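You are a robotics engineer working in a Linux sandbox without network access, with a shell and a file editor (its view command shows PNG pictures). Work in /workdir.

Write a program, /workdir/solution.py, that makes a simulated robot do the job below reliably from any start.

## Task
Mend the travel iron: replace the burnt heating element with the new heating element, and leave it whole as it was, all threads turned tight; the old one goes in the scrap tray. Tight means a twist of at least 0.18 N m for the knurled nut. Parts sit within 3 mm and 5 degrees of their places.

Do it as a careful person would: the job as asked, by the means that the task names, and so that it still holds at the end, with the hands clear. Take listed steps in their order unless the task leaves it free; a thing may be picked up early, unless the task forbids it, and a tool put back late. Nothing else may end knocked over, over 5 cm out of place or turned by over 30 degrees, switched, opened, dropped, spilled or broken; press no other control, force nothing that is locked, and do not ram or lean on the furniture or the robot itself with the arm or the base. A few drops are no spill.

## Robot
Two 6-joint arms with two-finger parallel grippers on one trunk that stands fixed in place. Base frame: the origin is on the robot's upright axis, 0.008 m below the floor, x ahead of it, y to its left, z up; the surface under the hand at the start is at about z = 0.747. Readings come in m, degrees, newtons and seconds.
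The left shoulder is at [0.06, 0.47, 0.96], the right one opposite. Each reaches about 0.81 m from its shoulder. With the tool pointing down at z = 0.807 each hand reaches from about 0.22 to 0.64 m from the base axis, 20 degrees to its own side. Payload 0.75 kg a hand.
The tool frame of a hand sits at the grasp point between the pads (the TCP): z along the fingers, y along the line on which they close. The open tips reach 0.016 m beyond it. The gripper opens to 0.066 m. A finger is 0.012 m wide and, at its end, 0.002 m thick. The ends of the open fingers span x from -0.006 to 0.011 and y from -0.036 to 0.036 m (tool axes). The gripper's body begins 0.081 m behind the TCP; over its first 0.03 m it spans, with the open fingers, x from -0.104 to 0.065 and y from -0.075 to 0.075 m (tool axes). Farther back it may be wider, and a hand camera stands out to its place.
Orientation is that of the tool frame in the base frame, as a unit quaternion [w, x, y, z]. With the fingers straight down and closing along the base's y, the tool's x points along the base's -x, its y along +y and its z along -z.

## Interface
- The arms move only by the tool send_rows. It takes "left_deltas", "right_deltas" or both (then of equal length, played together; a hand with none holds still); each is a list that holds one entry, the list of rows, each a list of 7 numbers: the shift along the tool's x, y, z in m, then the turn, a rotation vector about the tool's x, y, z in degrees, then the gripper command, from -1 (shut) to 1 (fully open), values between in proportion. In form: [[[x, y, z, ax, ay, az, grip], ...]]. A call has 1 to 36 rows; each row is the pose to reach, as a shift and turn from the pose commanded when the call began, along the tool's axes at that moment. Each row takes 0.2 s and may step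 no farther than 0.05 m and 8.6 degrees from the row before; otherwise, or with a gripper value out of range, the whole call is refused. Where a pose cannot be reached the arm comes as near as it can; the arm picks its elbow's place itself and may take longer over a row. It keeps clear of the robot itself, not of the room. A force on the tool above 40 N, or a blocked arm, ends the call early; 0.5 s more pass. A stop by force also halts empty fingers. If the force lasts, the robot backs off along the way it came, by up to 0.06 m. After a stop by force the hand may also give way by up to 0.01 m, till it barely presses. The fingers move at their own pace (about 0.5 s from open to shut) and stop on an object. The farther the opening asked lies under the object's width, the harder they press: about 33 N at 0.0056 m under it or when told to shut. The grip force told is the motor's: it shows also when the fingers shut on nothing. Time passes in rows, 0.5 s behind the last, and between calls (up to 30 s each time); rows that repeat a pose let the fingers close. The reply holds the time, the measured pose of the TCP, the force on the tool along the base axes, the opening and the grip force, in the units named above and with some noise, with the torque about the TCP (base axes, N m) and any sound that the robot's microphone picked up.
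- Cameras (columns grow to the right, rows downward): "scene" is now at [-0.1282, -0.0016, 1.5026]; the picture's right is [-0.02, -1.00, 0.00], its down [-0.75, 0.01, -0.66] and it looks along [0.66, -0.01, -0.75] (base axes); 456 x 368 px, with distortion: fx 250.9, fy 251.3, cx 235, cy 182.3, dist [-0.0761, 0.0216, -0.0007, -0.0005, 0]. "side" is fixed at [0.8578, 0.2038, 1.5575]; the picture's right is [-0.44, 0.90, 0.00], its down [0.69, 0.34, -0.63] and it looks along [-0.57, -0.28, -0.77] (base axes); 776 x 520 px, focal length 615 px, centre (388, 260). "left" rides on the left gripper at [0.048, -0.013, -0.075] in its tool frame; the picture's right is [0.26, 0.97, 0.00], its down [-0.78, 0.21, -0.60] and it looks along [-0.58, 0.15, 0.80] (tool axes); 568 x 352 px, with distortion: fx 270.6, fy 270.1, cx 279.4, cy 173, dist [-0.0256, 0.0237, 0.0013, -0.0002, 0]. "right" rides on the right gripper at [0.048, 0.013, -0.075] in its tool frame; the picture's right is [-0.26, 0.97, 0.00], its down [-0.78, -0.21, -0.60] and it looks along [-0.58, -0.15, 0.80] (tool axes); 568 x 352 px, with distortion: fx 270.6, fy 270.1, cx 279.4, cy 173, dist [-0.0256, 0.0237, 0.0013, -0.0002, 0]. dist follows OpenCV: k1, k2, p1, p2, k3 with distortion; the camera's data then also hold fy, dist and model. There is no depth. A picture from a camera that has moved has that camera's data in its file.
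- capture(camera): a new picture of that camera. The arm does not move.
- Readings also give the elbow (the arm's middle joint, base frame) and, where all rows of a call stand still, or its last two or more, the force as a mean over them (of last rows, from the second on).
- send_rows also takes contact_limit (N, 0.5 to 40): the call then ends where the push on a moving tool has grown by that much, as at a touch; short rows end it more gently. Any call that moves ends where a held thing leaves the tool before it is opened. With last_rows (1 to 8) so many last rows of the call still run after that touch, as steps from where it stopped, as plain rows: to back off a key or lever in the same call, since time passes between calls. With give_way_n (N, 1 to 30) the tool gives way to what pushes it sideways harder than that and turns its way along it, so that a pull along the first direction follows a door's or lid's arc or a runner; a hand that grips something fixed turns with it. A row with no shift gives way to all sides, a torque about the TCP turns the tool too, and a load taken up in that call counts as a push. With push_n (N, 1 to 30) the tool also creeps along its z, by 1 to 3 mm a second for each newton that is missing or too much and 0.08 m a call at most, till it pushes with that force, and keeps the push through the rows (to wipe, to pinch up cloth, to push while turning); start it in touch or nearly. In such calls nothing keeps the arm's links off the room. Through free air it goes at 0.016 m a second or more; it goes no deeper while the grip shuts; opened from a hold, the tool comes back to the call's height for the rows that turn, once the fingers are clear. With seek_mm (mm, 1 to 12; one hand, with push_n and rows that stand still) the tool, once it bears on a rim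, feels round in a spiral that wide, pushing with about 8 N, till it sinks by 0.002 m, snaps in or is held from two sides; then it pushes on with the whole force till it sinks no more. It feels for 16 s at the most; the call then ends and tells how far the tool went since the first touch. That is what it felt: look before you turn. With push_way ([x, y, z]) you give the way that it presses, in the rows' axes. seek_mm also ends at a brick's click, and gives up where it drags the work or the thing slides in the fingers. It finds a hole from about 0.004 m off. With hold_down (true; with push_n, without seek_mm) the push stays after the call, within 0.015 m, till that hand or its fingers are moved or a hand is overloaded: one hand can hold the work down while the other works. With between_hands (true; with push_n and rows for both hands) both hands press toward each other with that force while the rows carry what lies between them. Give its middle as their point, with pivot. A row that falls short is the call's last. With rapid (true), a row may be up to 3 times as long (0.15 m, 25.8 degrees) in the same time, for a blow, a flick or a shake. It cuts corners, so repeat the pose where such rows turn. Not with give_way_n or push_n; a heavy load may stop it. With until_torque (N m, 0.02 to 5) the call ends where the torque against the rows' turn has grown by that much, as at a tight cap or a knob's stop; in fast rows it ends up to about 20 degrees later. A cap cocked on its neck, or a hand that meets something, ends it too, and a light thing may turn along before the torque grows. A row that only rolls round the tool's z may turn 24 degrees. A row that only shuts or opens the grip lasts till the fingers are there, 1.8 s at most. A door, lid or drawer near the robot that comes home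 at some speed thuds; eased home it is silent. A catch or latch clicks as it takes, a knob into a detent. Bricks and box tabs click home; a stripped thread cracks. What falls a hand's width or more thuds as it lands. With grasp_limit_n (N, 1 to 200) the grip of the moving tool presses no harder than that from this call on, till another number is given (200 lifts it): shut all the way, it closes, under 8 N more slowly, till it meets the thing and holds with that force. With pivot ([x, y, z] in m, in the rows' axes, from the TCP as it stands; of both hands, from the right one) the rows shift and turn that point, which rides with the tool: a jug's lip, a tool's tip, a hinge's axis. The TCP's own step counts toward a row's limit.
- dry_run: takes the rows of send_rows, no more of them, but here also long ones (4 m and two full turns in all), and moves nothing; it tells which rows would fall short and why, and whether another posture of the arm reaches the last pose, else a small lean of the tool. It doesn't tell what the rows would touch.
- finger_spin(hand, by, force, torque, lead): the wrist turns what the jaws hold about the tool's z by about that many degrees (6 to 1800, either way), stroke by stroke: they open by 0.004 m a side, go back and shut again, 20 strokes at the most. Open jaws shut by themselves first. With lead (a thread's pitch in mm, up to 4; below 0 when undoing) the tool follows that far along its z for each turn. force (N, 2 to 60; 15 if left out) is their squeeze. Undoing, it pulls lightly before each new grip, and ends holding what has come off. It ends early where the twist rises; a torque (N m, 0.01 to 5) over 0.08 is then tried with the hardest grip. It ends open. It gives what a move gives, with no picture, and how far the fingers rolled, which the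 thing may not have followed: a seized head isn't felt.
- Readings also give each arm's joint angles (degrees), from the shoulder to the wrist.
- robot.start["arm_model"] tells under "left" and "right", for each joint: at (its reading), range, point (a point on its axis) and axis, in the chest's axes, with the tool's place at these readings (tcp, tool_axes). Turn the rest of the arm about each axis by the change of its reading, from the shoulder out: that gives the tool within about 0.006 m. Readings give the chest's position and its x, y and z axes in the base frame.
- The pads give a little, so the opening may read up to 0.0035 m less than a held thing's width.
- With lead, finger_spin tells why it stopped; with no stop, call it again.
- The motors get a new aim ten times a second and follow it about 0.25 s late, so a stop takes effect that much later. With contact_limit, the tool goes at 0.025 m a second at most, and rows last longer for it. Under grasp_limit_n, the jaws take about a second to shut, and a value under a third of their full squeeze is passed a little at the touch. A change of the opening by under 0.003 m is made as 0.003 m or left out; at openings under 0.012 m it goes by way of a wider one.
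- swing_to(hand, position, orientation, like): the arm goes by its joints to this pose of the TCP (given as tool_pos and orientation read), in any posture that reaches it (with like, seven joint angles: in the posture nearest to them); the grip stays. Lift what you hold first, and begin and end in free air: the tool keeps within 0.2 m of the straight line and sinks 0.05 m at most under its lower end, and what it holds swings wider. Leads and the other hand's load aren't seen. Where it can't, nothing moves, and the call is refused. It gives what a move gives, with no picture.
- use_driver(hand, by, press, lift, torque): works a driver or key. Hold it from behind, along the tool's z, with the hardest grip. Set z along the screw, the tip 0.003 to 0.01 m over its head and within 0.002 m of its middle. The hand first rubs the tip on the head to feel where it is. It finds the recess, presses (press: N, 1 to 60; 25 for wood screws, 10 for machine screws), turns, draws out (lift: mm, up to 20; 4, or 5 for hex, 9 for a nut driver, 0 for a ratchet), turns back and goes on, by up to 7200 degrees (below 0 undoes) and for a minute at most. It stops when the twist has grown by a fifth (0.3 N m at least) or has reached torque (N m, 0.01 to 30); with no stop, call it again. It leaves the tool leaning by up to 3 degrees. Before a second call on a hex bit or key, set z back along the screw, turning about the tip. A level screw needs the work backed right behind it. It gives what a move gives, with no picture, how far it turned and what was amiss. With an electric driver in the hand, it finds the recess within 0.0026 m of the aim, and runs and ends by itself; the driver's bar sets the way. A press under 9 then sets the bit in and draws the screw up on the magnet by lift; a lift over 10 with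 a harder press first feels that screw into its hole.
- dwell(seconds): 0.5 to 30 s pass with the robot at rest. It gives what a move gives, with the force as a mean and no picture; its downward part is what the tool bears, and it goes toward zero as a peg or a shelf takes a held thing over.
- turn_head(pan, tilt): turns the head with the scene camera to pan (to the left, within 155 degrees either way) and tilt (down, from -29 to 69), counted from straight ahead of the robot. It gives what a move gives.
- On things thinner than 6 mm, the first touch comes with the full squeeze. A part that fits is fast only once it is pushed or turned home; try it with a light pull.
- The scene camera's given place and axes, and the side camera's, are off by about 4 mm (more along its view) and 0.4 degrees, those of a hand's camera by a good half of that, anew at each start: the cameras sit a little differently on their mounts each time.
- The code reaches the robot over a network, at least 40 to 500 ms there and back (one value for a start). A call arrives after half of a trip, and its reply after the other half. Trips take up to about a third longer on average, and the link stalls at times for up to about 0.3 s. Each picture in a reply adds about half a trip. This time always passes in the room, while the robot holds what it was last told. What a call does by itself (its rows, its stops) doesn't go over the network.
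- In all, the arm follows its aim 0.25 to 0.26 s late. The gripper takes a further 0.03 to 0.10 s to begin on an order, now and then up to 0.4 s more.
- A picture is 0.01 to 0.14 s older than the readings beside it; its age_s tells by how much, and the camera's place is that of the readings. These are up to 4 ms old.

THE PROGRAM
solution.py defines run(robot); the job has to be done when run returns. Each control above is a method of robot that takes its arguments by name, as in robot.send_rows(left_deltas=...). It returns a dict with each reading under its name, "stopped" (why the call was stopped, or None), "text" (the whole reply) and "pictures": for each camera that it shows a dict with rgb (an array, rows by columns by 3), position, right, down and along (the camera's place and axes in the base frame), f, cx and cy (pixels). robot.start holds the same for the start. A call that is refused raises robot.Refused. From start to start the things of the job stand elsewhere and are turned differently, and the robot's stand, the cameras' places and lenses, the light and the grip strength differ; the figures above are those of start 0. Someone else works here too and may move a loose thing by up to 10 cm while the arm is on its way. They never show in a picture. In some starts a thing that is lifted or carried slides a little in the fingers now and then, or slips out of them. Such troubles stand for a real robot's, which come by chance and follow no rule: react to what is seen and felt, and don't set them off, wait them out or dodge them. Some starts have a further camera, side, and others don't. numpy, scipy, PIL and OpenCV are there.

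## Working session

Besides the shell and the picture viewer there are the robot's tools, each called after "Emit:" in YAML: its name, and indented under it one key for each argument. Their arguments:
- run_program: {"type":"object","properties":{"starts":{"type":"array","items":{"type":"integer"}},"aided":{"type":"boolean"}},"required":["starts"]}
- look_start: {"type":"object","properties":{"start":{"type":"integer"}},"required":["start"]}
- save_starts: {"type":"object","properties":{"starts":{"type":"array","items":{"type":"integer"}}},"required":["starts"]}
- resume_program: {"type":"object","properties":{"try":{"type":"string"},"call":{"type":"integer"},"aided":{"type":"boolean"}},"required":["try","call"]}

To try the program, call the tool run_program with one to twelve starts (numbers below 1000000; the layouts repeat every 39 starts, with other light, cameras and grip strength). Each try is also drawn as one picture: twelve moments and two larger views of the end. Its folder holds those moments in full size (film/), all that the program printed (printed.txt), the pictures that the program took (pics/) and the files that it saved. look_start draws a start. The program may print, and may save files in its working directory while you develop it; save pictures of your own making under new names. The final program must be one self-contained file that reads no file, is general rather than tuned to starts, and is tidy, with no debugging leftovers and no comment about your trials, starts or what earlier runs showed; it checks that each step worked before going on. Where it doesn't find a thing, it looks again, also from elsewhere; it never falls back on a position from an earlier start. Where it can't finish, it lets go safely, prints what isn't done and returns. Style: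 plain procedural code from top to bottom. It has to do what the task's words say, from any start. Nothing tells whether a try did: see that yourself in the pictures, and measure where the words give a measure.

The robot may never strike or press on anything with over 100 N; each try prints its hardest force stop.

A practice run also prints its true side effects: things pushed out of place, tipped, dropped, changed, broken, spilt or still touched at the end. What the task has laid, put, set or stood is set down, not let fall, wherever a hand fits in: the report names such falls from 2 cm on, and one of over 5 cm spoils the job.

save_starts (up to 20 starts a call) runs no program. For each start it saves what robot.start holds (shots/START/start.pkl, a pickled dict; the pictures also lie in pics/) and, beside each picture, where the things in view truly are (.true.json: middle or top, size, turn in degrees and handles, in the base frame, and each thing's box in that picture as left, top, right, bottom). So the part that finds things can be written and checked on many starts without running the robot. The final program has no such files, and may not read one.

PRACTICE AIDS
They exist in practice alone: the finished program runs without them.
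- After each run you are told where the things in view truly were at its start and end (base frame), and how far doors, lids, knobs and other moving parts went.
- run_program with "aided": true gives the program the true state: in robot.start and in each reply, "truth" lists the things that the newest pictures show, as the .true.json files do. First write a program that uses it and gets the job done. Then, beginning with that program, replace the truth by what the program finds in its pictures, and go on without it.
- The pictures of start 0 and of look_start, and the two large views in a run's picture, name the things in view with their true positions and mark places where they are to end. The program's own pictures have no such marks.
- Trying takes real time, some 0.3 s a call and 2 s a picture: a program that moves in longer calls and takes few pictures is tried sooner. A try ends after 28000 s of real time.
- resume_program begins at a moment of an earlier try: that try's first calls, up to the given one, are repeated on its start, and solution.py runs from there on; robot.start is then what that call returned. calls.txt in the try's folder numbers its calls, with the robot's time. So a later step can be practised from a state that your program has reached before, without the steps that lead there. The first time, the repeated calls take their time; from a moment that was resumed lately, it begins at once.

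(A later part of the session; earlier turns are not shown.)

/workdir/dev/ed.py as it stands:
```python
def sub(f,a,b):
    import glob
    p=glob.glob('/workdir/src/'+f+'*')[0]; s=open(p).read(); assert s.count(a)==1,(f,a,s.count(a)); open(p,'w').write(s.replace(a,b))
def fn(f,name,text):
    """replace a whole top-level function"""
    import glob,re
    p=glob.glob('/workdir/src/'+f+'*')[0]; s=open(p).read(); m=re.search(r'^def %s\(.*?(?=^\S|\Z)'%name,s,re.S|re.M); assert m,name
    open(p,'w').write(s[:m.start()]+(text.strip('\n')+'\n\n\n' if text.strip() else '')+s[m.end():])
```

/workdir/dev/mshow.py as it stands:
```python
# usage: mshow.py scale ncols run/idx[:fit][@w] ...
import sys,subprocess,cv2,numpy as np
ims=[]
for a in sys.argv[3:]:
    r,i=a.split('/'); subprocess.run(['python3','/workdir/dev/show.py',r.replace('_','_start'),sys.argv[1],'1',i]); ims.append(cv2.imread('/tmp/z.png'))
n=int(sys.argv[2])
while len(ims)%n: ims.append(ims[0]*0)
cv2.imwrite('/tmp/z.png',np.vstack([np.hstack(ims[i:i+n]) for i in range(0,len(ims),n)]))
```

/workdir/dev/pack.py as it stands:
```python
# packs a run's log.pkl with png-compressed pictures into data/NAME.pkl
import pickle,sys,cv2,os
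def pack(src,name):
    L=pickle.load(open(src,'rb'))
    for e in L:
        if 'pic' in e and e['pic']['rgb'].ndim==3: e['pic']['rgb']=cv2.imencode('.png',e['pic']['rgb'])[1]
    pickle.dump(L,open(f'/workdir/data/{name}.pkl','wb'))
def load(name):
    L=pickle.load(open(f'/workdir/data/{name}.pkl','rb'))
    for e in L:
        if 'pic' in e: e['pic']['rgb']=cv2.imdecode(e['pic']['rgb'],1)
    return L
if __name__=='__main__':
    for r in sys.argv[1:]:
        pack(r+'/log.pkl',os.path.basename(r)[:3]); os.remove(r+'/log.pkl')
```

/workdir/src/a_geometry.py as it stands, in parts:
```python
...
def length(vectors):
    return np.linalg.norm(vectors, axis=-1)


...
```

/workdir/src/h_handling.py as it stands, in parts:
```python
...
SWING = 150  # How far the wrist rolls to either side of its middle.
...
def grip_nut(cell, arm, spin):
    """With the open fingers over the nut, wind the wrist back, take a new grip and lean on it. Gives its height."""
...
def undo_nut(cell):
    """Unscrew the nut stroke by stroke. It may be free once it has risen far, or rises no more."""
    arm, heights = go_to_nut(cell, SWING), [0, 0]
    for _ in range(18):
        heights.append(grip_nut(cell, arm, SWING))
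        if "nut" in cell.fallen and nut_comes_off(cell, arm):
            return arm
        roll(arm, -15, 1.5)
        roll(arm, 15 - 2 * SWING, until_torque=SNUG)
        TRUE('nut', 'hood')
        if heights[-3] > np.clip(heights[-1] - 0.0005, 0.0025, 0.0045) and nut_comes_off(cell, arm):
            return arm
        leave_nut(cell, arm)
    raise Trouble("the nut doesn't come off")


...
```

```bash
cd /workdir && python3 - <<'EOF'
import sys; sys.path.insert(0,'dev')
from ed import *
sub('h','''    for _ in range(18):
        heights.append(grip_nut(cell, arm, SWING))
        if "nut" in cell.fallen and''','''    for stroke in range(18):
        heights.append(grip_nut(cell, arm, SWING))
        if stroke == 0 and "nut" in cell.fallen and''')
sub('h','It may be free once it has risen far, or rises no more.','It may be free if it has risen far, rises no more or fell on the stud.')
EOF
grep "TROUBLE\|STEP" runs/050_start862/trace.txt | cut -c1-60 | sed -n 5,20p | tr '\n' ';'; python3 - <<'EOF'
import sys; sys.path.insert(0,'/workdir/dev')
from lib import *
L=pickle.load(open('runs/050_start862/log.pkl','rb')); last=None
for i,e in enumerate(L):
    t=[t for t in e['truth'] or [] if 'nut' in t['name']]
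    if t and (last is None or length(np.array(t[0]['centre'])-last)>0.008): print(i,e['n'],e['cam'],t[0]['centre'],t[0]['tilt'],t[0]['foot_top_z']); last=t[0]['centre']
EOF
```

```text
139 STEP 4 take_off nut;272 TROUBLE stopped in row 16 (right hand): the held thing l;356 STEP 4 take_off nut;410 STEP 5 take_off hood;435 STEP 6 scrap burnt element;498 STEP 7 put_on new element;563 STEP 8 put_on hood;602 STEP 9 put_on nut;622 TROUBLE stopped in row 5 (right hand): the held thing le;0 9 scene [0.485, -0.192, 0.795] 0 [0.788, 0.801]
33 271 right [0.484, -0.193, 0.825] 0 [0.819, 0.832]
34 280 right [0.454, -0.219, 0.79] 90 [0.773, 0.807]
54 372 right [0.452, -0.219, 0.816] 89 [0.799, 0.833]
55 377 right [0.324, -0.015, 0.772] 6 [0.765, 0.78]
56 384 right [0.325, -0.014, 0.753] 0 [0.746, 0.759]
58 398 right [0.325, -0.017, 0.779] 2 [0.772, 0.786]
59 402 right [0.338, -0.256, 0.778] 2 [0.771, 0.785]
60 410 right [0.338, -0.256, 0.753] 0 [0.746, 0.759]
94 621 right [0.336, -0.257, 0.78] 1 [0.773, 0.786]
95 629 right [0.364, -0.267, 0.758] 90 [0.741, 0.775]
```

```bash
cd /workdir && cat dev/show.py | head -30; python3 dev/mshow.py 1 2 050_862/34 050_862/53:0 050_862/95 050_862/97
```

```text
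# usage: show.py run scale ncols idx[:fit][@x,y,w] ...   draws logged fits
import sys; sys.path.insert(0,'/workdir/dev')
from lib import *
run_=glob.glob('/workdir/runs/'+sys.argv[1]+'*')[0] if not os.path.isdir('/workdir/runs/'+sys.argv[1]) else '/workdir/runs/'+sys.argv[1]
L=pickle.load(open(run_+'/log.pkl','rb')); ims=[]
for a in sys.argv[4:]:
    crop=None
    if '@' in a: a,c=a.split('@'); crop=tuple(map(float,c.split(',')))
    i,*j=a.split(':'); e=L[int(i)]; p=dict(e['pic']); p['rgb']=cv2.imdecode(p['rgb'],1); v=make_view(p); s=None; txt=a
    if e['fits'] and j!=['n']:
        f=e['fits'][int(j[0]) if j else -1]
        bodies=[(MODELS[n],inverse(f['camera'])@P@scaled(f['size'])) for n,P in f['poses'].items()]+[({**MODELS,**FINGERS}[k],P) for k,P in f['blinds']]
        s=contours(v,bodies)
        if crop and len(crop)==1: crop=(*centre_px(v,f),crop[0])
        if len(s.pixel):
            o,ft=find_edges(v,s,5); near=(ft*np.exp(-.5*(o/.7)**2)).sum(1); s.support=near/(near+.15)
        txt+=' %s %.2f'%(list(f['poses'])[-1],f['score'])
    v.rgb=np.asarray(p['rgb'],np.float32)
    ims.append(draw(v,s,float(sys.argv[2]),crop,txt))
grid(ims,int(sys.argv[3]))
```

View /tmp/z.png

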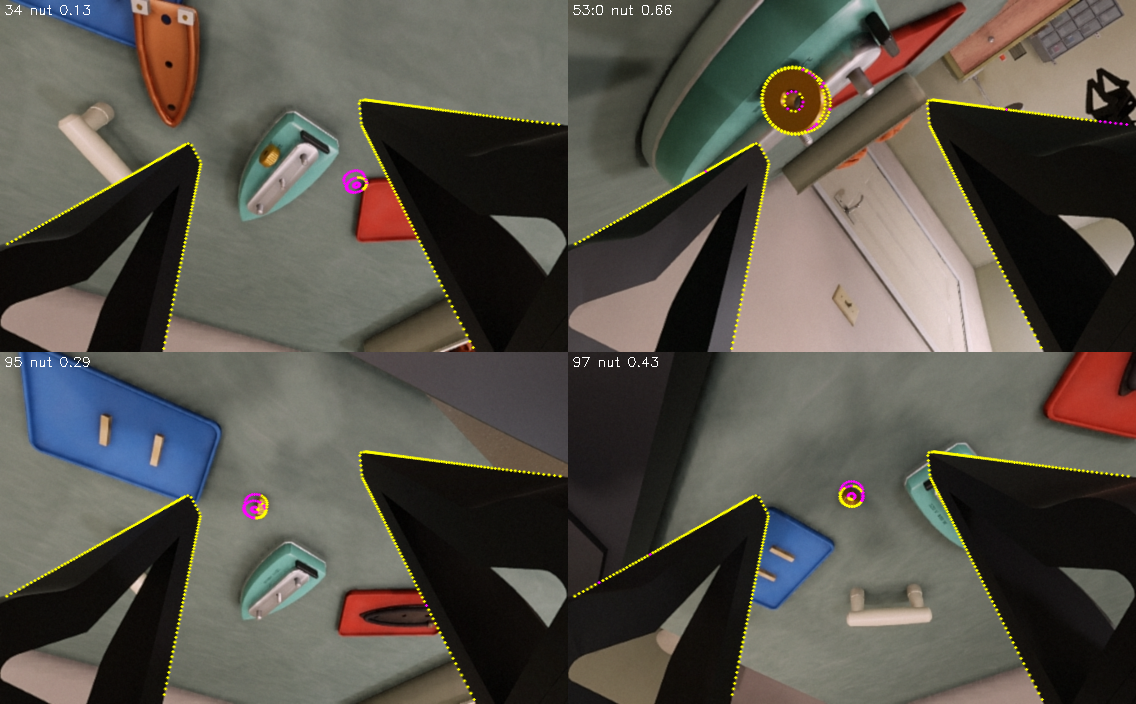

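```bash
cd /workdir && ls && wc -l src/* && cat src/c_models.py && cat dev/ed.py
```

```text
data
dev
old
pics
runs
shots
solution.py
src
start0
   96 src/a_geometry.py
   62 src/b_mesh.py
   78 src/c_models.py
  159 src/d_vision.py
  182 src/e_arms.py
  184 src/f_seeing.py
  270 src/g_planning.py
  405 src/h_handling.py
  177 src/i_finding.py
   91 src/j_job.py
 1704 total
# Tint of each material against the table (see tint): mean and spread. Things lie on the first three.
COLOURS = {
    "table": ((0, 0, 0), (0.35, 0.04, 0.06)),
    "red": ((-0.35, 1.1, -0.06), (0.3, 0.14, 0.18)),
    "blue": ((-0.2, -0.32, 0.52), (0.35, 0.09, 0.1)),
    "teal": ((0.15, -0.28, 0.04), (0.4, 0.09, 0.07)),
    "steel": ((0.3, 0.15, 0.07), (0.4, 0.05, 0.08)),
    "brass": ((-0.3, 0.4, -0.95), (0.4, 0.13, 0.3)),
    "cream": ((0.4, 0.145, -0.02), (0.33, 0.045, 0.07)),
    "copper": ((-0.05, 0.55, -0.33), (0.5, 0.17, 0.19)),
    "cloth": ((-0.45, 0.85, -0.7), (0.5, 0.16, 0.3)),
    "soot": ((-0.95, 0.27, 0.04), (0.3, 0.1, 0.1)),
    "black": ((-1.5, 0.14, 0.05), (0.4, 0.15, 0.15)),
    "hole": ((-0.6, 0.1, 0.1), (0.4, 0.4, 0.4)),
    "bore": ((-1.6, 0.35, -0.7), (0.4, 0.4, 0.6)),
}
TINTS, TINT_SPREADS = (np.array(column) for column in zip(*COLOURS.values()))
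STUFF = Record(**{name: number for number, name in enumerate(COLOURS)})
KINDRED = ({"copper", "brass", "cloth"}, {"cream", "steel"}, {"soot", "black"})
ALIKE = np.array([[a == b or any({a, b} <= kin for kin in KINDRED) for a in COLOURS] for b in COLOURS])
TABLE_TINT = np.array([4.7, -0.11, -0.13])
REAR_PIN, FRONT_PIN = -43.4, 52.5


def iron_outline(heel, nose, half, z):
    return outline(heel, nose, half, z, heel + 0.228 * (nose - heel), 2.73, 0.129, 3.2, 6.3)


def holes(z, outer, middle):
    return [("hole", lathe(x, 0, [(r, z), (r, z + 0.05)], 14))
            for x, r in ((REAR_PIN, outer), (0, middle), (FRONT_PIN, outer))]


def element_model(metal, ceramic):
    plate = [outline(-57.8, 81.9, 29.5, z, -28.5, 2.57, 0.089, 3.5, 2.6) for z in (12.1, 15.6)]
    rim = tube(outline(-47.6, 72.2, 24.2, 19.4, -21.4, 2.4, 0.063, 5, 0)[1:-1], 4.1)
    blocks = [(ceramic, [rounded_box(-57.3, -46.6, y - 6.4, y + 6.4, 0.5, z, 2) for z in (15.6, 24.4)], 1)
              for y in (-19.1, 19.1)]
    contacts = [("brass", lathe(-51.9, y, [(2.1, 24.4), (2.1, 25.5)], 10)) for y in (-19.1, 19.1)]
    return mesh((metal, plate), (metal, rim), *blocks, *contacts, *holes(15.6, 4.6, 3.8))


def finger_model(side):
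    wedge = np.array([[(28.4, 7.3, -65.6), (28.4, 28.5, -65.6), (-28.1, 28.5, -65.6), (-28.1, 7.3, -65.6)],
                      [(9.4, 0.1, 16), (9.4, 2.1, 16), (-0.4, 2.1, 16), (-0.4, 0.1, 16)]])
    hub = lathe(-44, 0, [(20, 9), (20, 45)], 12)[..., [1, 2, 0]]
    return mesh(*[("black", (rings * [1, side, 1])[:, ::side]) for rings in (wedge, hub)])


# All parts share one frame, in which they sit assembled: origin under the stud, x to the nose, z up.
MODELS = {
    "sole": mesh(("steel", [iron_outline(-72.8, 106.8, 44.8, 0), iron_outline(-73, 107, 45, 10.5),
                            iron_outline(-71.5, 105.5, 43.5, 12)], 1),
                 ("steel", lathe(0, 0, [(3.05, 11), (3.05, 55.5), (2, 57)], 12), 2),
                 *[("steel", lathe(x, 0, [(4.1, 11), (4.1, 54.1), (2.3, 55.9)], 12), 2)
                   for x in (REAR_PIN, FRONT_PIN)]),
    "burnt element": element_model("soot", "soot"),
    "new element": element_model("copper", "cream"),
    "hood": mesh(("teal", [iron_outline(-71.5, 105.5, 43.5, 12.1), iron_outline(-70.6, 102.5, 41.6, 28.1),
                           iron_outline(-69.7, 96.1, 40.6, 30)]),
                 ("steel", [rounded_box(-60.6 + c, 69.8 - c, c - 16, 16 - c, 14.2 - c, z, 6)
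                            for c, z in ((0, 40.1), (0, 40.8), (0.9, 41.7))]),
                 ("black", [rounded_box(-67.2, -62.6, -19.7, 19.7, 1, z, 2) for z in (30, 45.7)]),
                 *holes(41.7, 4.7, 4.1)),
    "nut": mesh(("brass", lathe(0, 0, [(12.3, 42), (12.8, 42.5), (12.8, 54.5), (12.3, 55)], 28), 3),
                ("bore", lathe(0, 0, [(3.8, 55), (3.8, 55.05)], 14))),
    "handle": mesh(("cream", lathe(0, 94.35, [(6.9, -64.7), (11.25, -60.4), (12.65, -20), (12.65, 20),
                                              (11.25, 60.4), (6.9, 64.7)], 28)[..., [2, 0, 1]] + [4.5, 0, 0]),
                   *[("cream", lathe(x, 0, [(11.6, 42.4), (11.6, 57.7), (11, 58.7), (9.5, 88)]))
                     for x in (REAR_PIN, FRONT_PIN)]),
}
MIDDLES = {name: (model.points.min(0) + model.points.max(0)) / 2 for name, model in MODELS.items()}
# The ways in which a part can lie on the table.
FACES = {name: [np.eye(4)] for name in MODELS}
FACES["handle"] += [turn("x", 91), turn("x", -91)]
FINGERS = {side: finger_model(side) for side in (1, -1)}


def sub(f,a,b):
    import glob
    p=glob.glob('/workdir/src/'+f+'*')[0]; s=open(p).read(); assert s.count(a)==1,(f,a,s.count(a)); open(p,'w').write(s.replace(a,b))
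def fn(f,name,text):
    """replace a whole top-level function"""
    import glob,re
    p=glob.glob('/workdir/src/'+f+'*')[0]; s=open(p).read(); m=re.search(r'^def %s\(.*?(?=^\S|\Z)'%name,s,re.S|re.M); assert m,name
    open(p,'w').write(s[:m.start()]+(text.strip('\n')+'\n\n\n' if text.strip() else '')+s[m.end():])
```

```bash
cd /workdir && cat src/g_planning.py
```

```text
# ---------------------------------------------------------------- planning

DOWN = turn("y", 180)
BETWEEN_ARMS = np.array([0.33, 0])
LOWEST, HIGHEST = np.array([[-60, -60, 28, -140, 14, -166], [110, 67.5, 165, 140, 120, 166]])
# Balls that cover the open hand: x, y, z and radius in the tool's frame.
HAND = np.array([(4, 35, 4, 8), (4, -35, 4, 8), (2, 42, -20, 16), (2, -42, -20, 16), (0, 50, -55, 26),
                 (0, -50, -55, 26), (48, 0, -85, 25), (0, 42, -112, 38), (0, -42, -112, 38), (-72, 0, -112, 36),
                 (0, 0, -150, 45), (0, 0, -200, 50)]) / 1000
# Where the fingertips take each part (x, z), and what the opening then reads.
GRIPS = {"handle": (0.0045, 0.081, 0.022), "nut": (0, 0.0415, 0.0245), "hood": (0.014, 0.0305, 0.0316),
         "burnt element": (0.011, 0.009, 0.0553), "new element": (0.011, 0.009, 0.0553)}
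TRAY_RIM = np.array([(x, y, 1) for x in range(-10, 11) for y in range(-6, 7) if abs(x) == 10 or abs(y) == 6]) / 100


def nearest_arm(cell, point):
    return min(cell.arms, key=lambda arm: length(point[:2] - shoulder_of(arm)[:2]))


def other_arm(cell, arm):
    return cell.arms[arm is cell.arms[0]]


def in_reach(arm, pose):
    joints = joints_for(arm.hand, pose)
    return ((joints > LOWEST) & (joints < HIGHEST)).all() and all(length(joints - bad) > 20 for bad in arm.barred)


def cloud(cell, name, pose):
    """Points all over a part."""
    model = MODELS[name]
    return apply(pose @ scaled(cell.size), np.vstack([model.points, model.points[model.faces].mean(1)])[::3])


def obstacles(cell, but=()):
    """What stands on the table, as points to look up."""
    carried = [arm.held for arm in cell.arms]
    parts = [cloud(cell, name, pose) for name, pose in cell.poses.items() if name not in but and name not in carried]
    return cKDTree(np.vstack([cell.clutter] + parts + ([] if cell.tray is None else [apply(cell.tray, TRAY_RIM)])))


def hand_balls(pose, opening):
    inward = np.sign(HAND[:, 1]) * (HAND[:, 2] > -0.06) * (WIDEST - opening) / 2
    return apply(pose, HAND[:, :3] - np.outer(inward, [0, 1, 0])), HAND[:, 3]


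def room_from_robot(points):
    """Distance from the beam that carries the robot's shoulders, and from their columns."""
    columns = np.hypot(points[:, 0] - SHOULDER[0], np.abs(points[:, 1]) + SHOULDER[1]) - 0.09
    return np.minimum(np.maximum(points[:, 0] - 0.175, points[:, 2] - 0.835), columns)


def room_for_hand(cell, things, pose, opening=WIDEST):
    """The hand's least distance from the things, the table and the beam."""
    balls, radius = hand_balls(pose, opening)
    table = np.where(radius > 0.02, balls[:, 2] - cell.table, 1)
    return (np.min([things.query(balls)[0], room_from_robot(balls), table], 0) - radius).min()


def travel(cell, arm, pose):
    """Go to the pose, as high over the things as the hand and its load need."""
    if arm.jolted:
        renew_aim(arm)
    start, things = meant(arm), obstacles(cell)
    load = cloud(cell, arm.held, arm.hold)[::3] if arm.held else apply(TIPS, HAND[:2, :3])
    for level in np.arange(min(start[2, 3], pose[2, 3]), 2, 0.015):
        ends = [raised(end, max(0, level - end[2, 3])) for end in (start, pose)]
        if level > cell.table + 0.2 or all(
                min(room_for_hand(cell, things, step), things.query(apply(step, load))[0].min(),
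                    apply(step, load)[:, 2].min() - cell.table) > 0.022
                for step in between(arm.hand, *ends, np.linspace(0, 1, 25))):
            break
    glide(arm, *ends, pose, pace=0.02 if arm.held else 0.027)
    renew_aim(arm)
    check_arrival(arm, pose, 0.02)


def go_home(cell, arm):
    """Take the arm aside, out of the other's way and out of the head's view."""
    home = MIRROR[arm.hand] @ shift(0.3, -0.58, 1.03) @ turn("z", -25) @ DOWN @ MIRROR[arm.hand]
    if length(gap(where(arm), home)[:3]) > 0.03:
        travel(cell, arm, home)


def vantage(cell, arm, point, distance, spin):
    """A pose from which the hand's camera sees the point, with the wrist rolled as near to spin as can be."""
    seen = apply(arm.mount, [0, -0.1 * distance, distance])
    outward = turn("z", bearing(point - shoulder_of(arm)))
    things, choices = obstacles(cell), []
    for lean in range(0, 60, 10):
        for yaw in range(0, 360, 15):
            pose = shift(*point) @ outward @ turn("y", -lean) @ turn("z", yaw) @ DOWN @ shift(*-seen)
            if in_reach(arm, pose) and room_for_hand(cell, things, pose) > 0.022:
                hidden = room_from_robot(np.linspace((pose @ arm.mount)[:3, 3], point - [0.07, 0, 0], 30)).min() < 0
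                near_walls = np.maximum(np.abs(pose[:2, 3]) - [0.55, 0.42], 0).sum()
                choices.append((abs(spin_of(arm, pose) - spin) + 3 * lean + 200 * hidden + 2000 * near_walls, pose))
    if not choices and distance < 0.45:
        return vantage(cell, arm, point, distance + 0.03, spin)
    if not choices:
        raise Trouble(f"the {arm.hand} hand can't get a view of {point.round(2)}")
    return min(choices, key=lambda choice: choice[0])[1]


def by_rim(name, grasp):
    """Where the open hand has no room, an element is taken by the tube along its rim."""
    return "element" in name and abs(grasp[1, 3]) > 0.012


def width_at(cell, name, grasp):
    return cell.size * (0.009 if by_rim(name, grasp) else GRIPS[name][2])


def opening_for(cell, name, grasp=DOWN):
    return min(width_at(cell, name, grasp) + 0.02, WIDEST)


def grasps(cell, name):
    """Poses of the tool in the part's frame, the upright ones first."""
    x, z, _ = np.array(GRIPS[name]) * cell.size
    tips = [shift(x, 0, z) @ turn("y", lean) for lean in (0, 12, -12, 24, -24, 36, -36)]
    if "element" in name:
        tips += [shift(-back, 0, 0) @ tips[0] for back in (0.012, 0.024)]
        tips += [shift(0, side * 0.024 * cell.size, 0.0194 * cell.size) @ turn("z", -4.5 * side)
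                 @ turn("x", -side * lean) @ shift(0, 0, -0.006) for lean in (5, 20) for side in (1, -1)]
    if name == "nut":
        tips = [turn("z", spin) @ tip for tip in tips[:5] for spin in range(0, 180, 30)]
    if name == "handle":
        tips += [shift(x, 0, 0.094 * cell.size) @ turn("x", side * lean) @ shift(0, 0, -depth)
                 for lean, depth in ((18, 0.013), (45, 0.008), (70, 0.004), (110, 0.004), (145, 0.008))
                 for side in (1, -1)]
    return [tip @ turn("z", spin) @ DOWN @ inverse(TIPS) for tip in tips for spin in (0, 180)]


def hover(pose):
    """The pose over a grasp from which the hand's camera sees the whole part."""
    return raised(pose, 0.055) @ shift(0.03, 0, 0)


def strain(arm, pose):
    """How awkward a pose is: leaning, near the wrist's stop or at arm's length."""
    joints = joints_for(arm.hand, pose)
    return tilt_of(pose @ TIPS @ DOWN) + abs(joints[5]) / 20 + 2 * max(0, 55 - joints[2])


def doubt(cell, name, place, grasp):
    """How unsure a grasp is: off the part's balance, like one that has just failed, or leaning to an element's nose.

    That lets the fingertips ride up the tapering edge, unless the element lies high and they can reach under it.
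    """
    tips = grasp @ TIPS
    unlike = [np.abs(failed @ TIPS - tips)[:, 2:] for failed in cell.failed_grasps]
    failures = sum(int(off.max() < 0.005) + int(off[1].max() < 0.005) for off in unlike)
    lies_flat = name in cell.stack or middle_of(cell, name, place)[2] < cell.table + 0.017
    return (2000 * abs(tips[0, 3] - GRIPS[name][0] * cell.size) + 30 * failures + 60 * by_rim(name, grasp)
            + (150 if lies_flat else 30) * ("element" in name and tips[0, 2] < -0.1))


def ways_to_grasp(cell, things, name, place, among, room=0.004):
    """Those (arm, grasp) pairs that work with the part at this place."""
    def works(arm, pose, opening):
        return (tilt_of(pose @ DOWN) < 75 and in_reach(arm, pose) and in_reach(arm, hover(pose))
                and room_for_hand(cell, things, pose, opening) > room)

    return [(arm, grasp) for arm, grasp in among if works(arm, place @ grasp, opening_for(cell, name, grasp))]


def free_places(cell, name, near, face, count):
    """Poses in which the part would lie on bare table, clear of all else, the roomiest and nearest first."""
    own = cloud(cell, name, lying(cell, name, np.zeros(2), face))[::4]
    parts = cKDTree(np.vstack([cloud(cell, *part) for part in cell.poses.items() if part[0] != name])[:, :2])
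    spots = cell.bare[np.argsort(length(cell.bare - near[:2]))[:count]]
    for margin in (0.055, 0.04, 0.025):
        for spot in spots[(parts.query(spots)[0] > margin) & (cell.taken.query(spots)[0] > margin / 2)]:
            for yaw in range(0, 360, 20):
                ground = apply(turn("z", yaw), own)[:, :2] + spot
                if cell.taken.query(ground)[0].min() > margin / 2 and parts.query(ground)[0].min() > margin:
                    yield lying(cell, name, spot, turn("z", yaw) @ face)


def parking_place(cell, arm, name, grasp):
    """A place for the part on bare table, well within the arm's reach."""
    things, iron = obstacles(cell), cell.poses["sole"][:3, 3]
    for face in FACES[name]:
        for place in free_places(cell, name, (iron + shoulder_of(arm) + [0.33, 0, 0]) / 2, face, 900):
            if (0.23 < length(place[:2, 3] - shoulder_of(arm)[:2]) < 0.56
                    and ways_to_grasp(cell, things, name, place, [(arm, grasp)])):
                return place
    raise Trouble(f"there is no room to put the {name} down")


def plan_move(cell, name, goals):
    """The arm, grasp and place for carrying the part to one of the goals, or else to a stop on the way.

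    A part that lies askew is first set down on bare table. Where it is hemmed in, no room is spared.
    """
    start, things, others = cell.poses[name], obstacles(cell, but=[name]), obstacles(cell, but=cell.stack + [name])
    around = others if name in cell.stack else things
    every = [(arm, grasp) for arm in cell.arms for grasp in grasps(cell, name)]
    square = [(arm, grasp) for arm, grasp in every
              if tilt_of(grasp @ DOWN) < (2 if name == "nut" else 40) and not by_rim(name, grasp)]
    first, *last = [ways_to_grasp(cell, near, name, place, among)
                    or ways_to_grasp(cell, near, name, place, among, -0.008)
                    for near, place, among in [(around, start, every)] + [(others, goal, square) for goal in goals]]

    def cost(arm, grasp, source, target):
        return strain(arm, source @ grasp) + strain(arm, target @ grasp) + doubt(cell, name, source, grasp)

    def onward(stop):
        """The cost from a stop on. Where that takes several moves, it is less the more squarely they can begin."""
        return min([cost(arm, grasp, stop, goal) for goal, ways in zip(goals, last)
                    for arm, grasp in ways_to_grasp(cell, things, name, stop, ways)]
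                   or [200 + strain(arm, stop @ grasp) + 6 * tilt_of(grasp @ DOWN)
                       for arm, grasp in ways_to_grasp(cell, things, name, stop, every)])

    best = min((Record(arm=arm, grasp=grasp, place=goal, cost=cost(arm, grasp, start, goal))
                for goal, ways in zip(goals, last) for arm, grasp in ways
                if tilt_of(start) < 4 and any(grasp is own for _, own in first)),
               key=lambda move: move.cost, default=None)
    for (count, stride, toll), face in product(((300, 5, 25), (1000, 23, 160)), FACES[name] if first else ()):
        for number, stop in enumerate(islice(free_places(cell, name, BETWEEN_ARMS, face, count), 0, None, stride)):
            detour = toll + number / 15
            if best and best.cost < detour + 15:
                break
            ways = ways_to_grasp(cell, things, name, stop, first)
            if ways:
                arm, grasp = min(ways, key=lambda way: cost(*way, start, stop))
                total = cost(arm, grasp, start, stop) + detour + onward(stop)
                if not best or total < best.cost:
                    best = Record(arm=arm, grasp=grasp, place=stop, cost=total)
    if best is None:
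        raise lose(cell, name, f"there is no way to carry the {name}")
    return best


def way_out(arm, pose):
    """Poses by which a hand leaves the iron toward its own shoulder."""
    back = np.append((shoulder_of(arm) - pose[:3, 3])[:2], 0)
    clear = raised(pose @ shift(0, 0, -0.04), 0.012)
    return [raised(pose, 0.012)] + [shift(*back / length(back) * far) @ raised(clear, far / 3)
                                    for far in (0, 0.05, 0.12)]


def plan_pull(cell):
    """The arm and grasp for the handle, and the other hand's pose for pressing on the hood, in the iron's frame."""
    iron, things, choices = cell.poses["sole"], obstacles(cell, but=cell.stack[:3]), []
    worker = nearest_arm(cell, iron[:3, 3])
    helper = other_arm(cell, worker)
    pulls = ways_to_grasp(cell, obstacles(cell, but=cell.stack), "handle", iron,
                          [(worker, grasp) for grasp in grasps(cell, "handle")])
    outward = bearing(iron[:3, 3] - shoulder_of(helper))
    for (x, y, penalty), veer, lean, spin in product(
            ((0.08, 0, 5), (0.01, 0.029, 0), (0.01, -0.029, 0), (-0.055, 0.028, 10), (-0.055, -0.028, 10)),
            (0, 20, -20, 40, -40), (25, 35, 45, 55, 62), (0, 90, 180, 270)):
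        pose = (shift(*apply(iron, np.array([x, y, 0.034]) * cell.size)) @ turn("z", outward + veer)
                @ shift(0.003, 0, 0) @ turn("y", -lean) @ turn("z", spin) @ DOWN @ inverse(TIPS))
        path = [pose] + way_out(helper, pose)
        if all(in_reach(helper, step) and room_for_hand(cell, things, step, 0.008) > 0.005 for step in path):
            balls = np.array([hand_balls(step, 0.008)[0] for step in path])
            for _, grasp in pulls:
                apart = min((length(balls[:, :, None] - hand_balls(raised(iron @ grasp, height), 0.025)[0])
                             - HAND[:, 3] - HAND[:, 3:]).min() for height in (0, 0.03))
                choices.append((penalty + abs(veer) / 4 + strain(helper, pose) / 2 + strain(worker, iron @ grasp)
                                + 100 * length(pose[:3, 3] - shoulder_of(helper)) + 2000 * max(0, 0.025 - apart),
                                grasp, inverse(iron) @ pose))
                LOGP(choices[-1][0], x, y, veer, lean, spin, round(apart * 1e3), round(tilt_of(grasp @ DOWN)))
    if not choices:
        raise Trouble("the hands can't both reach the iron")
    return worker, *min(choices, key=lambda choice: choice[0])[1:]
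```

```bash
cd /workdir && cat src/i_finding.py src/j_job.py
```

```text
# ---------------------------------------------------------------- finding

def table_grid(step):
    return np.mgrid[0.15:0.8:step, -0.75:0.75:step].transpose(1, 2, 0)


def look_up(view, image, points, outside):
    """An image's values where these points show."""
    seen = apply(inverse(view.pose), points)
    pixels = to_pixels(view, seen)
    shown = in_picture(view, pixels, 0) & (seen[..., 2] > 0.03)
    values = image[tuple(np.moveaxis(np.rint(pixels * shown[..., None]).astype(int), -1, 0)[::-1])]
    values[~shown] = outside
    return values


def on_table(cell, spots, height=0):
    return np.insert(spots, 2, cell.table + height, -1)


def materials(cell, view):
    """For each pixel, the chance of each material."""
    tints = tint(view.rgb)
    samples, table = look_up(view, tints, on_table(cell, table_grid(0.01)), 9).reshape(-1, 3), TABLE_TINT
    for width in (0.12, 0.08, 0.05, 0.04, 0.03, 0.03):
        weights = np.exp(-0.5 * length((samples - table) / [0.6, width, width]) ** 2)
        table = (weights @ samples + table) / (weights.sum() + 1)
    misses = ((tints[:, :, None] - table - TINTS) / TINT_SPREADS) ** 2
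    chances = (1 + misses.sum(-1) / 6) ** -4.5 / TINT_SPREADS.prod(-1)
    return chances / chances.sum(-1, keepdims=True)


def plan_view(cell, names, pose):
    """Points on and around the parts as seen from high above, with the material at each."""
    corners = apply(pose @ scaled(cell.size), np.vstack([MODELS[name].points for name in names]))
    low, high = corners.min(0) - 0.012, corners.max(0) + 0.012
    rays = np.mgrid[low[0]:high[0]:17j, low[1]:high[1]:11j].reshape(2, -1).T * [1, -1] / 9
    camera = shift(0, 0, cell.table + 9) @ turn("x", 180)
    depth, stuff = cast_rays(rays, parts_seen(cell, camera, dict.fromkeys(names, pose)))
    return apply(camera, np.c_[rays * depth[:, None], depth]), stuff


def likely_poses(cell, view, names, count):
    """Poses on the table at which the picture's colours suit the parts, the best first."""
    chances = materials(cell, view)
    chances[..., 0] = chances[..., :3] @ [1, 0.3, 1]
    scored = []
    for face in FACES[names[0]]:
        pose = lying(cell, names[0], np.zeros(2), face)
        points, stuff = plan_view(cell, names, pose)
        core = min(points[stuff > 0], key=lambda point: length(points[stuff > 0] - point).sum())
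        pose, points = shift(*-core[:2], 0) @ pose, points - core * [1, 1, 0]
        weights = np.where(stuff > 0, 0.65 / np.sum(stuff > 0), 0.35 / np.sum(stuff == 0))
        own = cv2.dilate(chances[..., np.unique(stuff)[1:]].sum(-1), None)
        spots = table_grid(0.006).reshape(-1, 2)
        spots = spots[look_up(view, own, on_table(cell, spots, core[2] - cell.table), 0) > 0.5]
        spots = np.insert(spots[::len(spots) // 3000 + 1], 2, 0, 1)
        index = np.arange(own.size).reshape(own.shape)
        for yaw in range(0, 360, 12):
            pixels = look_up(view, index, spots[:, None] + apply(turn("z", yaw), points), -1)
            scores = np.log(0.05 + (pixels >= 0) * chances.reshape(own.size, -1)[pixels, stuff]) @ weights
            scored += [(scores[i], spots[i], turn("z", yaw) @ pose) for i in np.argsort(-scores)[:150]]
    chosen = []
    for score, spot, pose in sorted(scored, key=lambda entry: -entry[0]):
        if score > -2 and len(chosen) < count and all(
                length(spot - near) > 0.05 or length(gap(pose, other)[3:]) > 60 for near, other in chosen):
            chosen.append((spot, pose))
    return [shift(*spot) @ pose for spot, pose in chosen]


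def recognise(cell, view, names):
    """The pose at which both the contours and the colours of the parts show in the view, or None.

    Where the contours are very clear, the colours need only be alike.
    """
    chances, found, guesses = materials(cell, view), [], [cell.poses[name] for name in names[:1] if name in cell.poses]
    for guess, height in product(likely_poses(cell, view, names, 5), (0,) if "sole" in names else (0.005, 0.04)):
        guesses.append(nearer(cell, view, names[0], guess, height))
    for guess in guesses:
        poses = dict.fromkeys(names, guess)
        for spread in (1.5 * LOOSE, LOOSE):
            poses, share = fit(cell, view, poses, spread)
        points, stuff = plan_view(cell, names, poses[names[0]])
        seen = apply(inverse(view.pose), points[stuff > 0])
        _, shown = cast_rays(seen[:, :2] / seen[:, 2:], parts_seen(cell, view.pose, poses))
        colours = look_up(view, chances, points[stuff > 0], 0)
        colour = (colours @ ALIKE if share > 0.58 else colours)[np.arange(len(shown)), shown].mean()
        LOG('   candidate %.2f %.2f' % (share, colour), middle_of(cell, names[0], poses[names[0]]) * 1e3)
        if share > 0.44 and colour > 0.27:
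            found.append((share + colour / 2, poses[names[0]]))
    return max(found, key=lambda entry: entry[0], default=(0, None))[1]


def map_table(cell, view):
    """Note where the table is bare, and where something other than a tray or a known part stands on it."""
    spots = table_grid(0.015)
    chances = look_up(view, cv2.blur(materials(cell, view), (3, 3)), on_table(cell, spots), 0)
    _, patches = cv2.connectedComponents(np.uint8(chances[..., 0] > 0.5), connectivity=4)
    if not patches.any():
        raise Trouble("the table doesn't show")
    bare = patches == np.bincount(patches[patches > 0]).argmax()
    top = cv2.fillConvexPoly(np.zeros(bare.shape, np.uint8), cv2.convexHull(cv2.findNonZero(np.uint8(bare))), 1)
    seen = apply(inverse(view.pose), on_table(cell, spots)).reshape(-1, 3)
    known = cast_rays(seen[:, :2] / seen[:, 2:], parts_seen(cell, view.pose, cell.poses))[1].reshape(bare.shape) > 0
    flat = chances[..., [STUFF.red, STUFF.cloth, STUFF.blue, STUFF.black]].sum(-1) > 0.5
    clutter = cv2.morphologyEx(top & ~bare & ~cv2.dilate(np.uint8(known | flat), None), cv2.MORPH_OPEN, None) > 0
    cell.bare, cell.taken, cell.clutter = spots[bare], cKDTree(spots[~bare]), on_table(cell, spots[clutter], 0.09)


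def red_patches(cell, view):
    """The red patches on the table, the most tray-like first: pose, and how far the shape is from a tray's."""
    bare, patches = materials(cell, view)[..., 0], []
    red = cv2.morphologyEx(np.uint8(tint(view.rgb)[..., 1] > 0.55), cv2.MORPH_OPEN, None)
    for border in cv2.findContours(red, cv2.RETR_EXTERNAL, cv2.CHAIN_APPROX_NONE)[0]:
        rim = cv2.convexHull(np.float32(on_level(view, border, cell.table + 0.01)[:, :2] * 1000))
        middle, sides, angle = cv2.minAreaRect(rim)
        pose = shift(*np.array(middle) / 1000, cell.table + 0.005) @ turn("z", angle + 90 * (sides[0] < sides[1]))
        around = on_table(cell, (middle + 1.3 * (rim[:, 0] - middle)) / 1000)
        if min(sides) > 20 and look_up(view, bare, around, 0).mean() > 0.25:
            misfit = abs(max(sides) / 200 - 1), abs(min(sides) / 120 - 1), 1 - cv2.contourArea(rim) / np.prod(sides)
            patches.append((pose, max(misfit)))
    return sorted(patches, key=lambda patch: patch[1])


def head_view(cell):
    for arm in cell.arms:
        go_home(cell, arm)
    cell.robot.turn_head(pan=0, tilt=52)
    return make_view(cell.robot.capture(camera="scene")["pictures"]["scene"])


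def look_for(cell, words, last, glimpses, find):
    """Look with the hands till find gives a pose: at its last place, where the head glimpses it, then all over."""
    def spots():
        yield from last
        yield from glimpses(head_view(cell))
        yield from ((x, y) for y in (0.1, -0.1, 0.27, -0.27, 0.44, -0.44) for x in (0.3, 0.5))

    for spot, spin in zip(spots(), cycle((0, 90, -90))):
        point = on_table(cell, np.clip(spot[:2], (0.22, -0.55), (0.62, 0.55)), 0.02)
        arm = nearest_arm(cell, point)
        go_to(cell, arm, vantage(cell, arm, point, 0.33, spin))
        pose = find(hand_view(arm))
        if pose is not None:
            return pose
    raise Trouble(f"the {words} is nowhere to be seen")


def find_tray(cell):
    cell.tray = look_for(cell, "scrap tray", [] if cell.tray is None else [cell.tray[:3, 3]],
                         lambda view: [pose[:3, 3] for pose, _ in red_patches(cell, view)[:2] * 2],
                         lambda view: next((pose for pose, misfit in red_patches(cell, view) if misfit < 0.17), None))


def search(cell, name):
    """Find a loose part, or the sole with all that is on it, wherever it has got to."""
    names, last = cell.stack if name == "sole" else [name], cell.poses.get(name)

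    def find(view):
        pose = recognise(cell, view, names)
        if pose is None:
            return None
        if name == "sole":
            return lying(cell, name, middle_of(cell, name, pose), turn("z", yaw_of(pose)))
        if name == "handle" and pose[:3, 0] @ last[:3, 0] < 0:
            pose = pose @ shift(2 * MIDDLES[name][0] * cell.size, 0, 0) @ turn("z", 180)
        cell.poses[name] = pose
        with suppress(Trouble):
            look_at(cell, nearest_arm(cell, middle_of(cell, name)), name, 0)
            return cell.poses[name]

    found = look_for(cell, name, [] if last is None else [middle_of(cell, name)],
                     lambda view: [middle_of(cell, name, pose) for pose in likely_poses(cell, view, names, 5)], find)
    cell.poses.update(dict.fromkeys(names, found))
    cell.lost.discard(name)


# ---------------------------------------------------------------- the job

def survey(cell, name):
    search(cell, name)
    map_table(cell, head_view(cell))


STEPS = (
    ("finding the iron", search, "sole"),
    ("measuring the arms against the iron", calibrate, "sole"),
    ("finding the new element", survey, "new element"),
    ("pulling the handle off", take_off, "handle"),
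    ("undoing the nut", take_off, "nut"),
    ("lifting the hood off", take_off, "hood"),
    ("putting the burnt element in the scrap tray", scrap, "burnt element"),
    ("fitting the new element", put_on, "new element"),
    ("fitting the hood", put_on, "hood"),
    ("starting the nut on its thread", put_on, "nut"),
    ("turning the nut tight", tighten, "nut"),
    ("pressing the handle home", put_on, "handle"),
)


def begin(robot):
    cell = Record(robot=robot, arms=[], poses={}, size=1.0, table=0.745, tray=None, clutter=np.zeros((0, 3)),
                  lost=set(), fallen=set(), probes=0, failed_grasps=[],
                  stack=["sole", "burnt element", "hood", "nut", "handle"])
    for hand in HANDS:
        arm = Record(robot=robot, hand=hand, offsets=np.zeros(6), slack=0, grip=WIDEST, held=None, heard="", barred=[])
        note(arm, robot.start)
        halt_here(arm)
        arm.mount = arm.stated_mount = inverse(where(arm)) @ make_view(robot.start["pictures"][hand]).pose
        cell.arms.append(arm)
    return cell


def on_pins(cell, name):
    own = inverse(cell.poses["sole"]) @ cell.poses[name]
    off = apply(own - np.eye(4), MIDDLES[name] * cell.size)
    return (length(off[:2]) < 0.005 and abs(off[2]) < (0.012 if name in ("nut", "handle") else 0.004)
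            and tilt_of(own) < 10 and (name == "nut" or abs(yaw_of(own)) < 5))


def empty_hand(cell, arm):
    if arm.held and grips(cell, arm, arm.held, 0.014):
        park(cell, arm)
    elif arm.grip < WIDEST:
        if arm.held:
            cell.lost.add(arm.held)
            cell.fallen.add(arm.held)
        let_go(cell, arm)


def recover(cell):
    """After trouble, empty the hands and find what has been lost."""
    for arm in cell.arms:
        empty_hand(cell, arm)
    for name in [name for name in MODELS if name in cell.lost]:
        search(cell, name)
        if name not in cell.stack and on_pins(cell, name):
            cell.stack.append(name)
            cell.poses[name] = cell.poses["sole"]


def persist(cell, words, step, name):
    """Try a step till it works. Tells whether it did."""
    for _ in range(12):
        try:
            recover(cell)
            step(cell, name)
            return True
        except (Trouble, cell.robot.Refused) as trouble:
            print(f"While {words}: {trouble}")
    return False


def run(robot):
    cell = begin(robot)
    for number, step in enumerate(STEPS):
        if not persist(cell, *step):
            print("Not done:", "; ".join(words for words, _, _ in STEPS[number:]))
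            break
    else:
        print("The iron is mended.")
    for arm in cell.arms:
        with suppress(Trouble, robot.Refused):
            empty_hand(cell, arm)
        with suppress(Trouble, robot.Refused):
            go_home(cell, arm)
```

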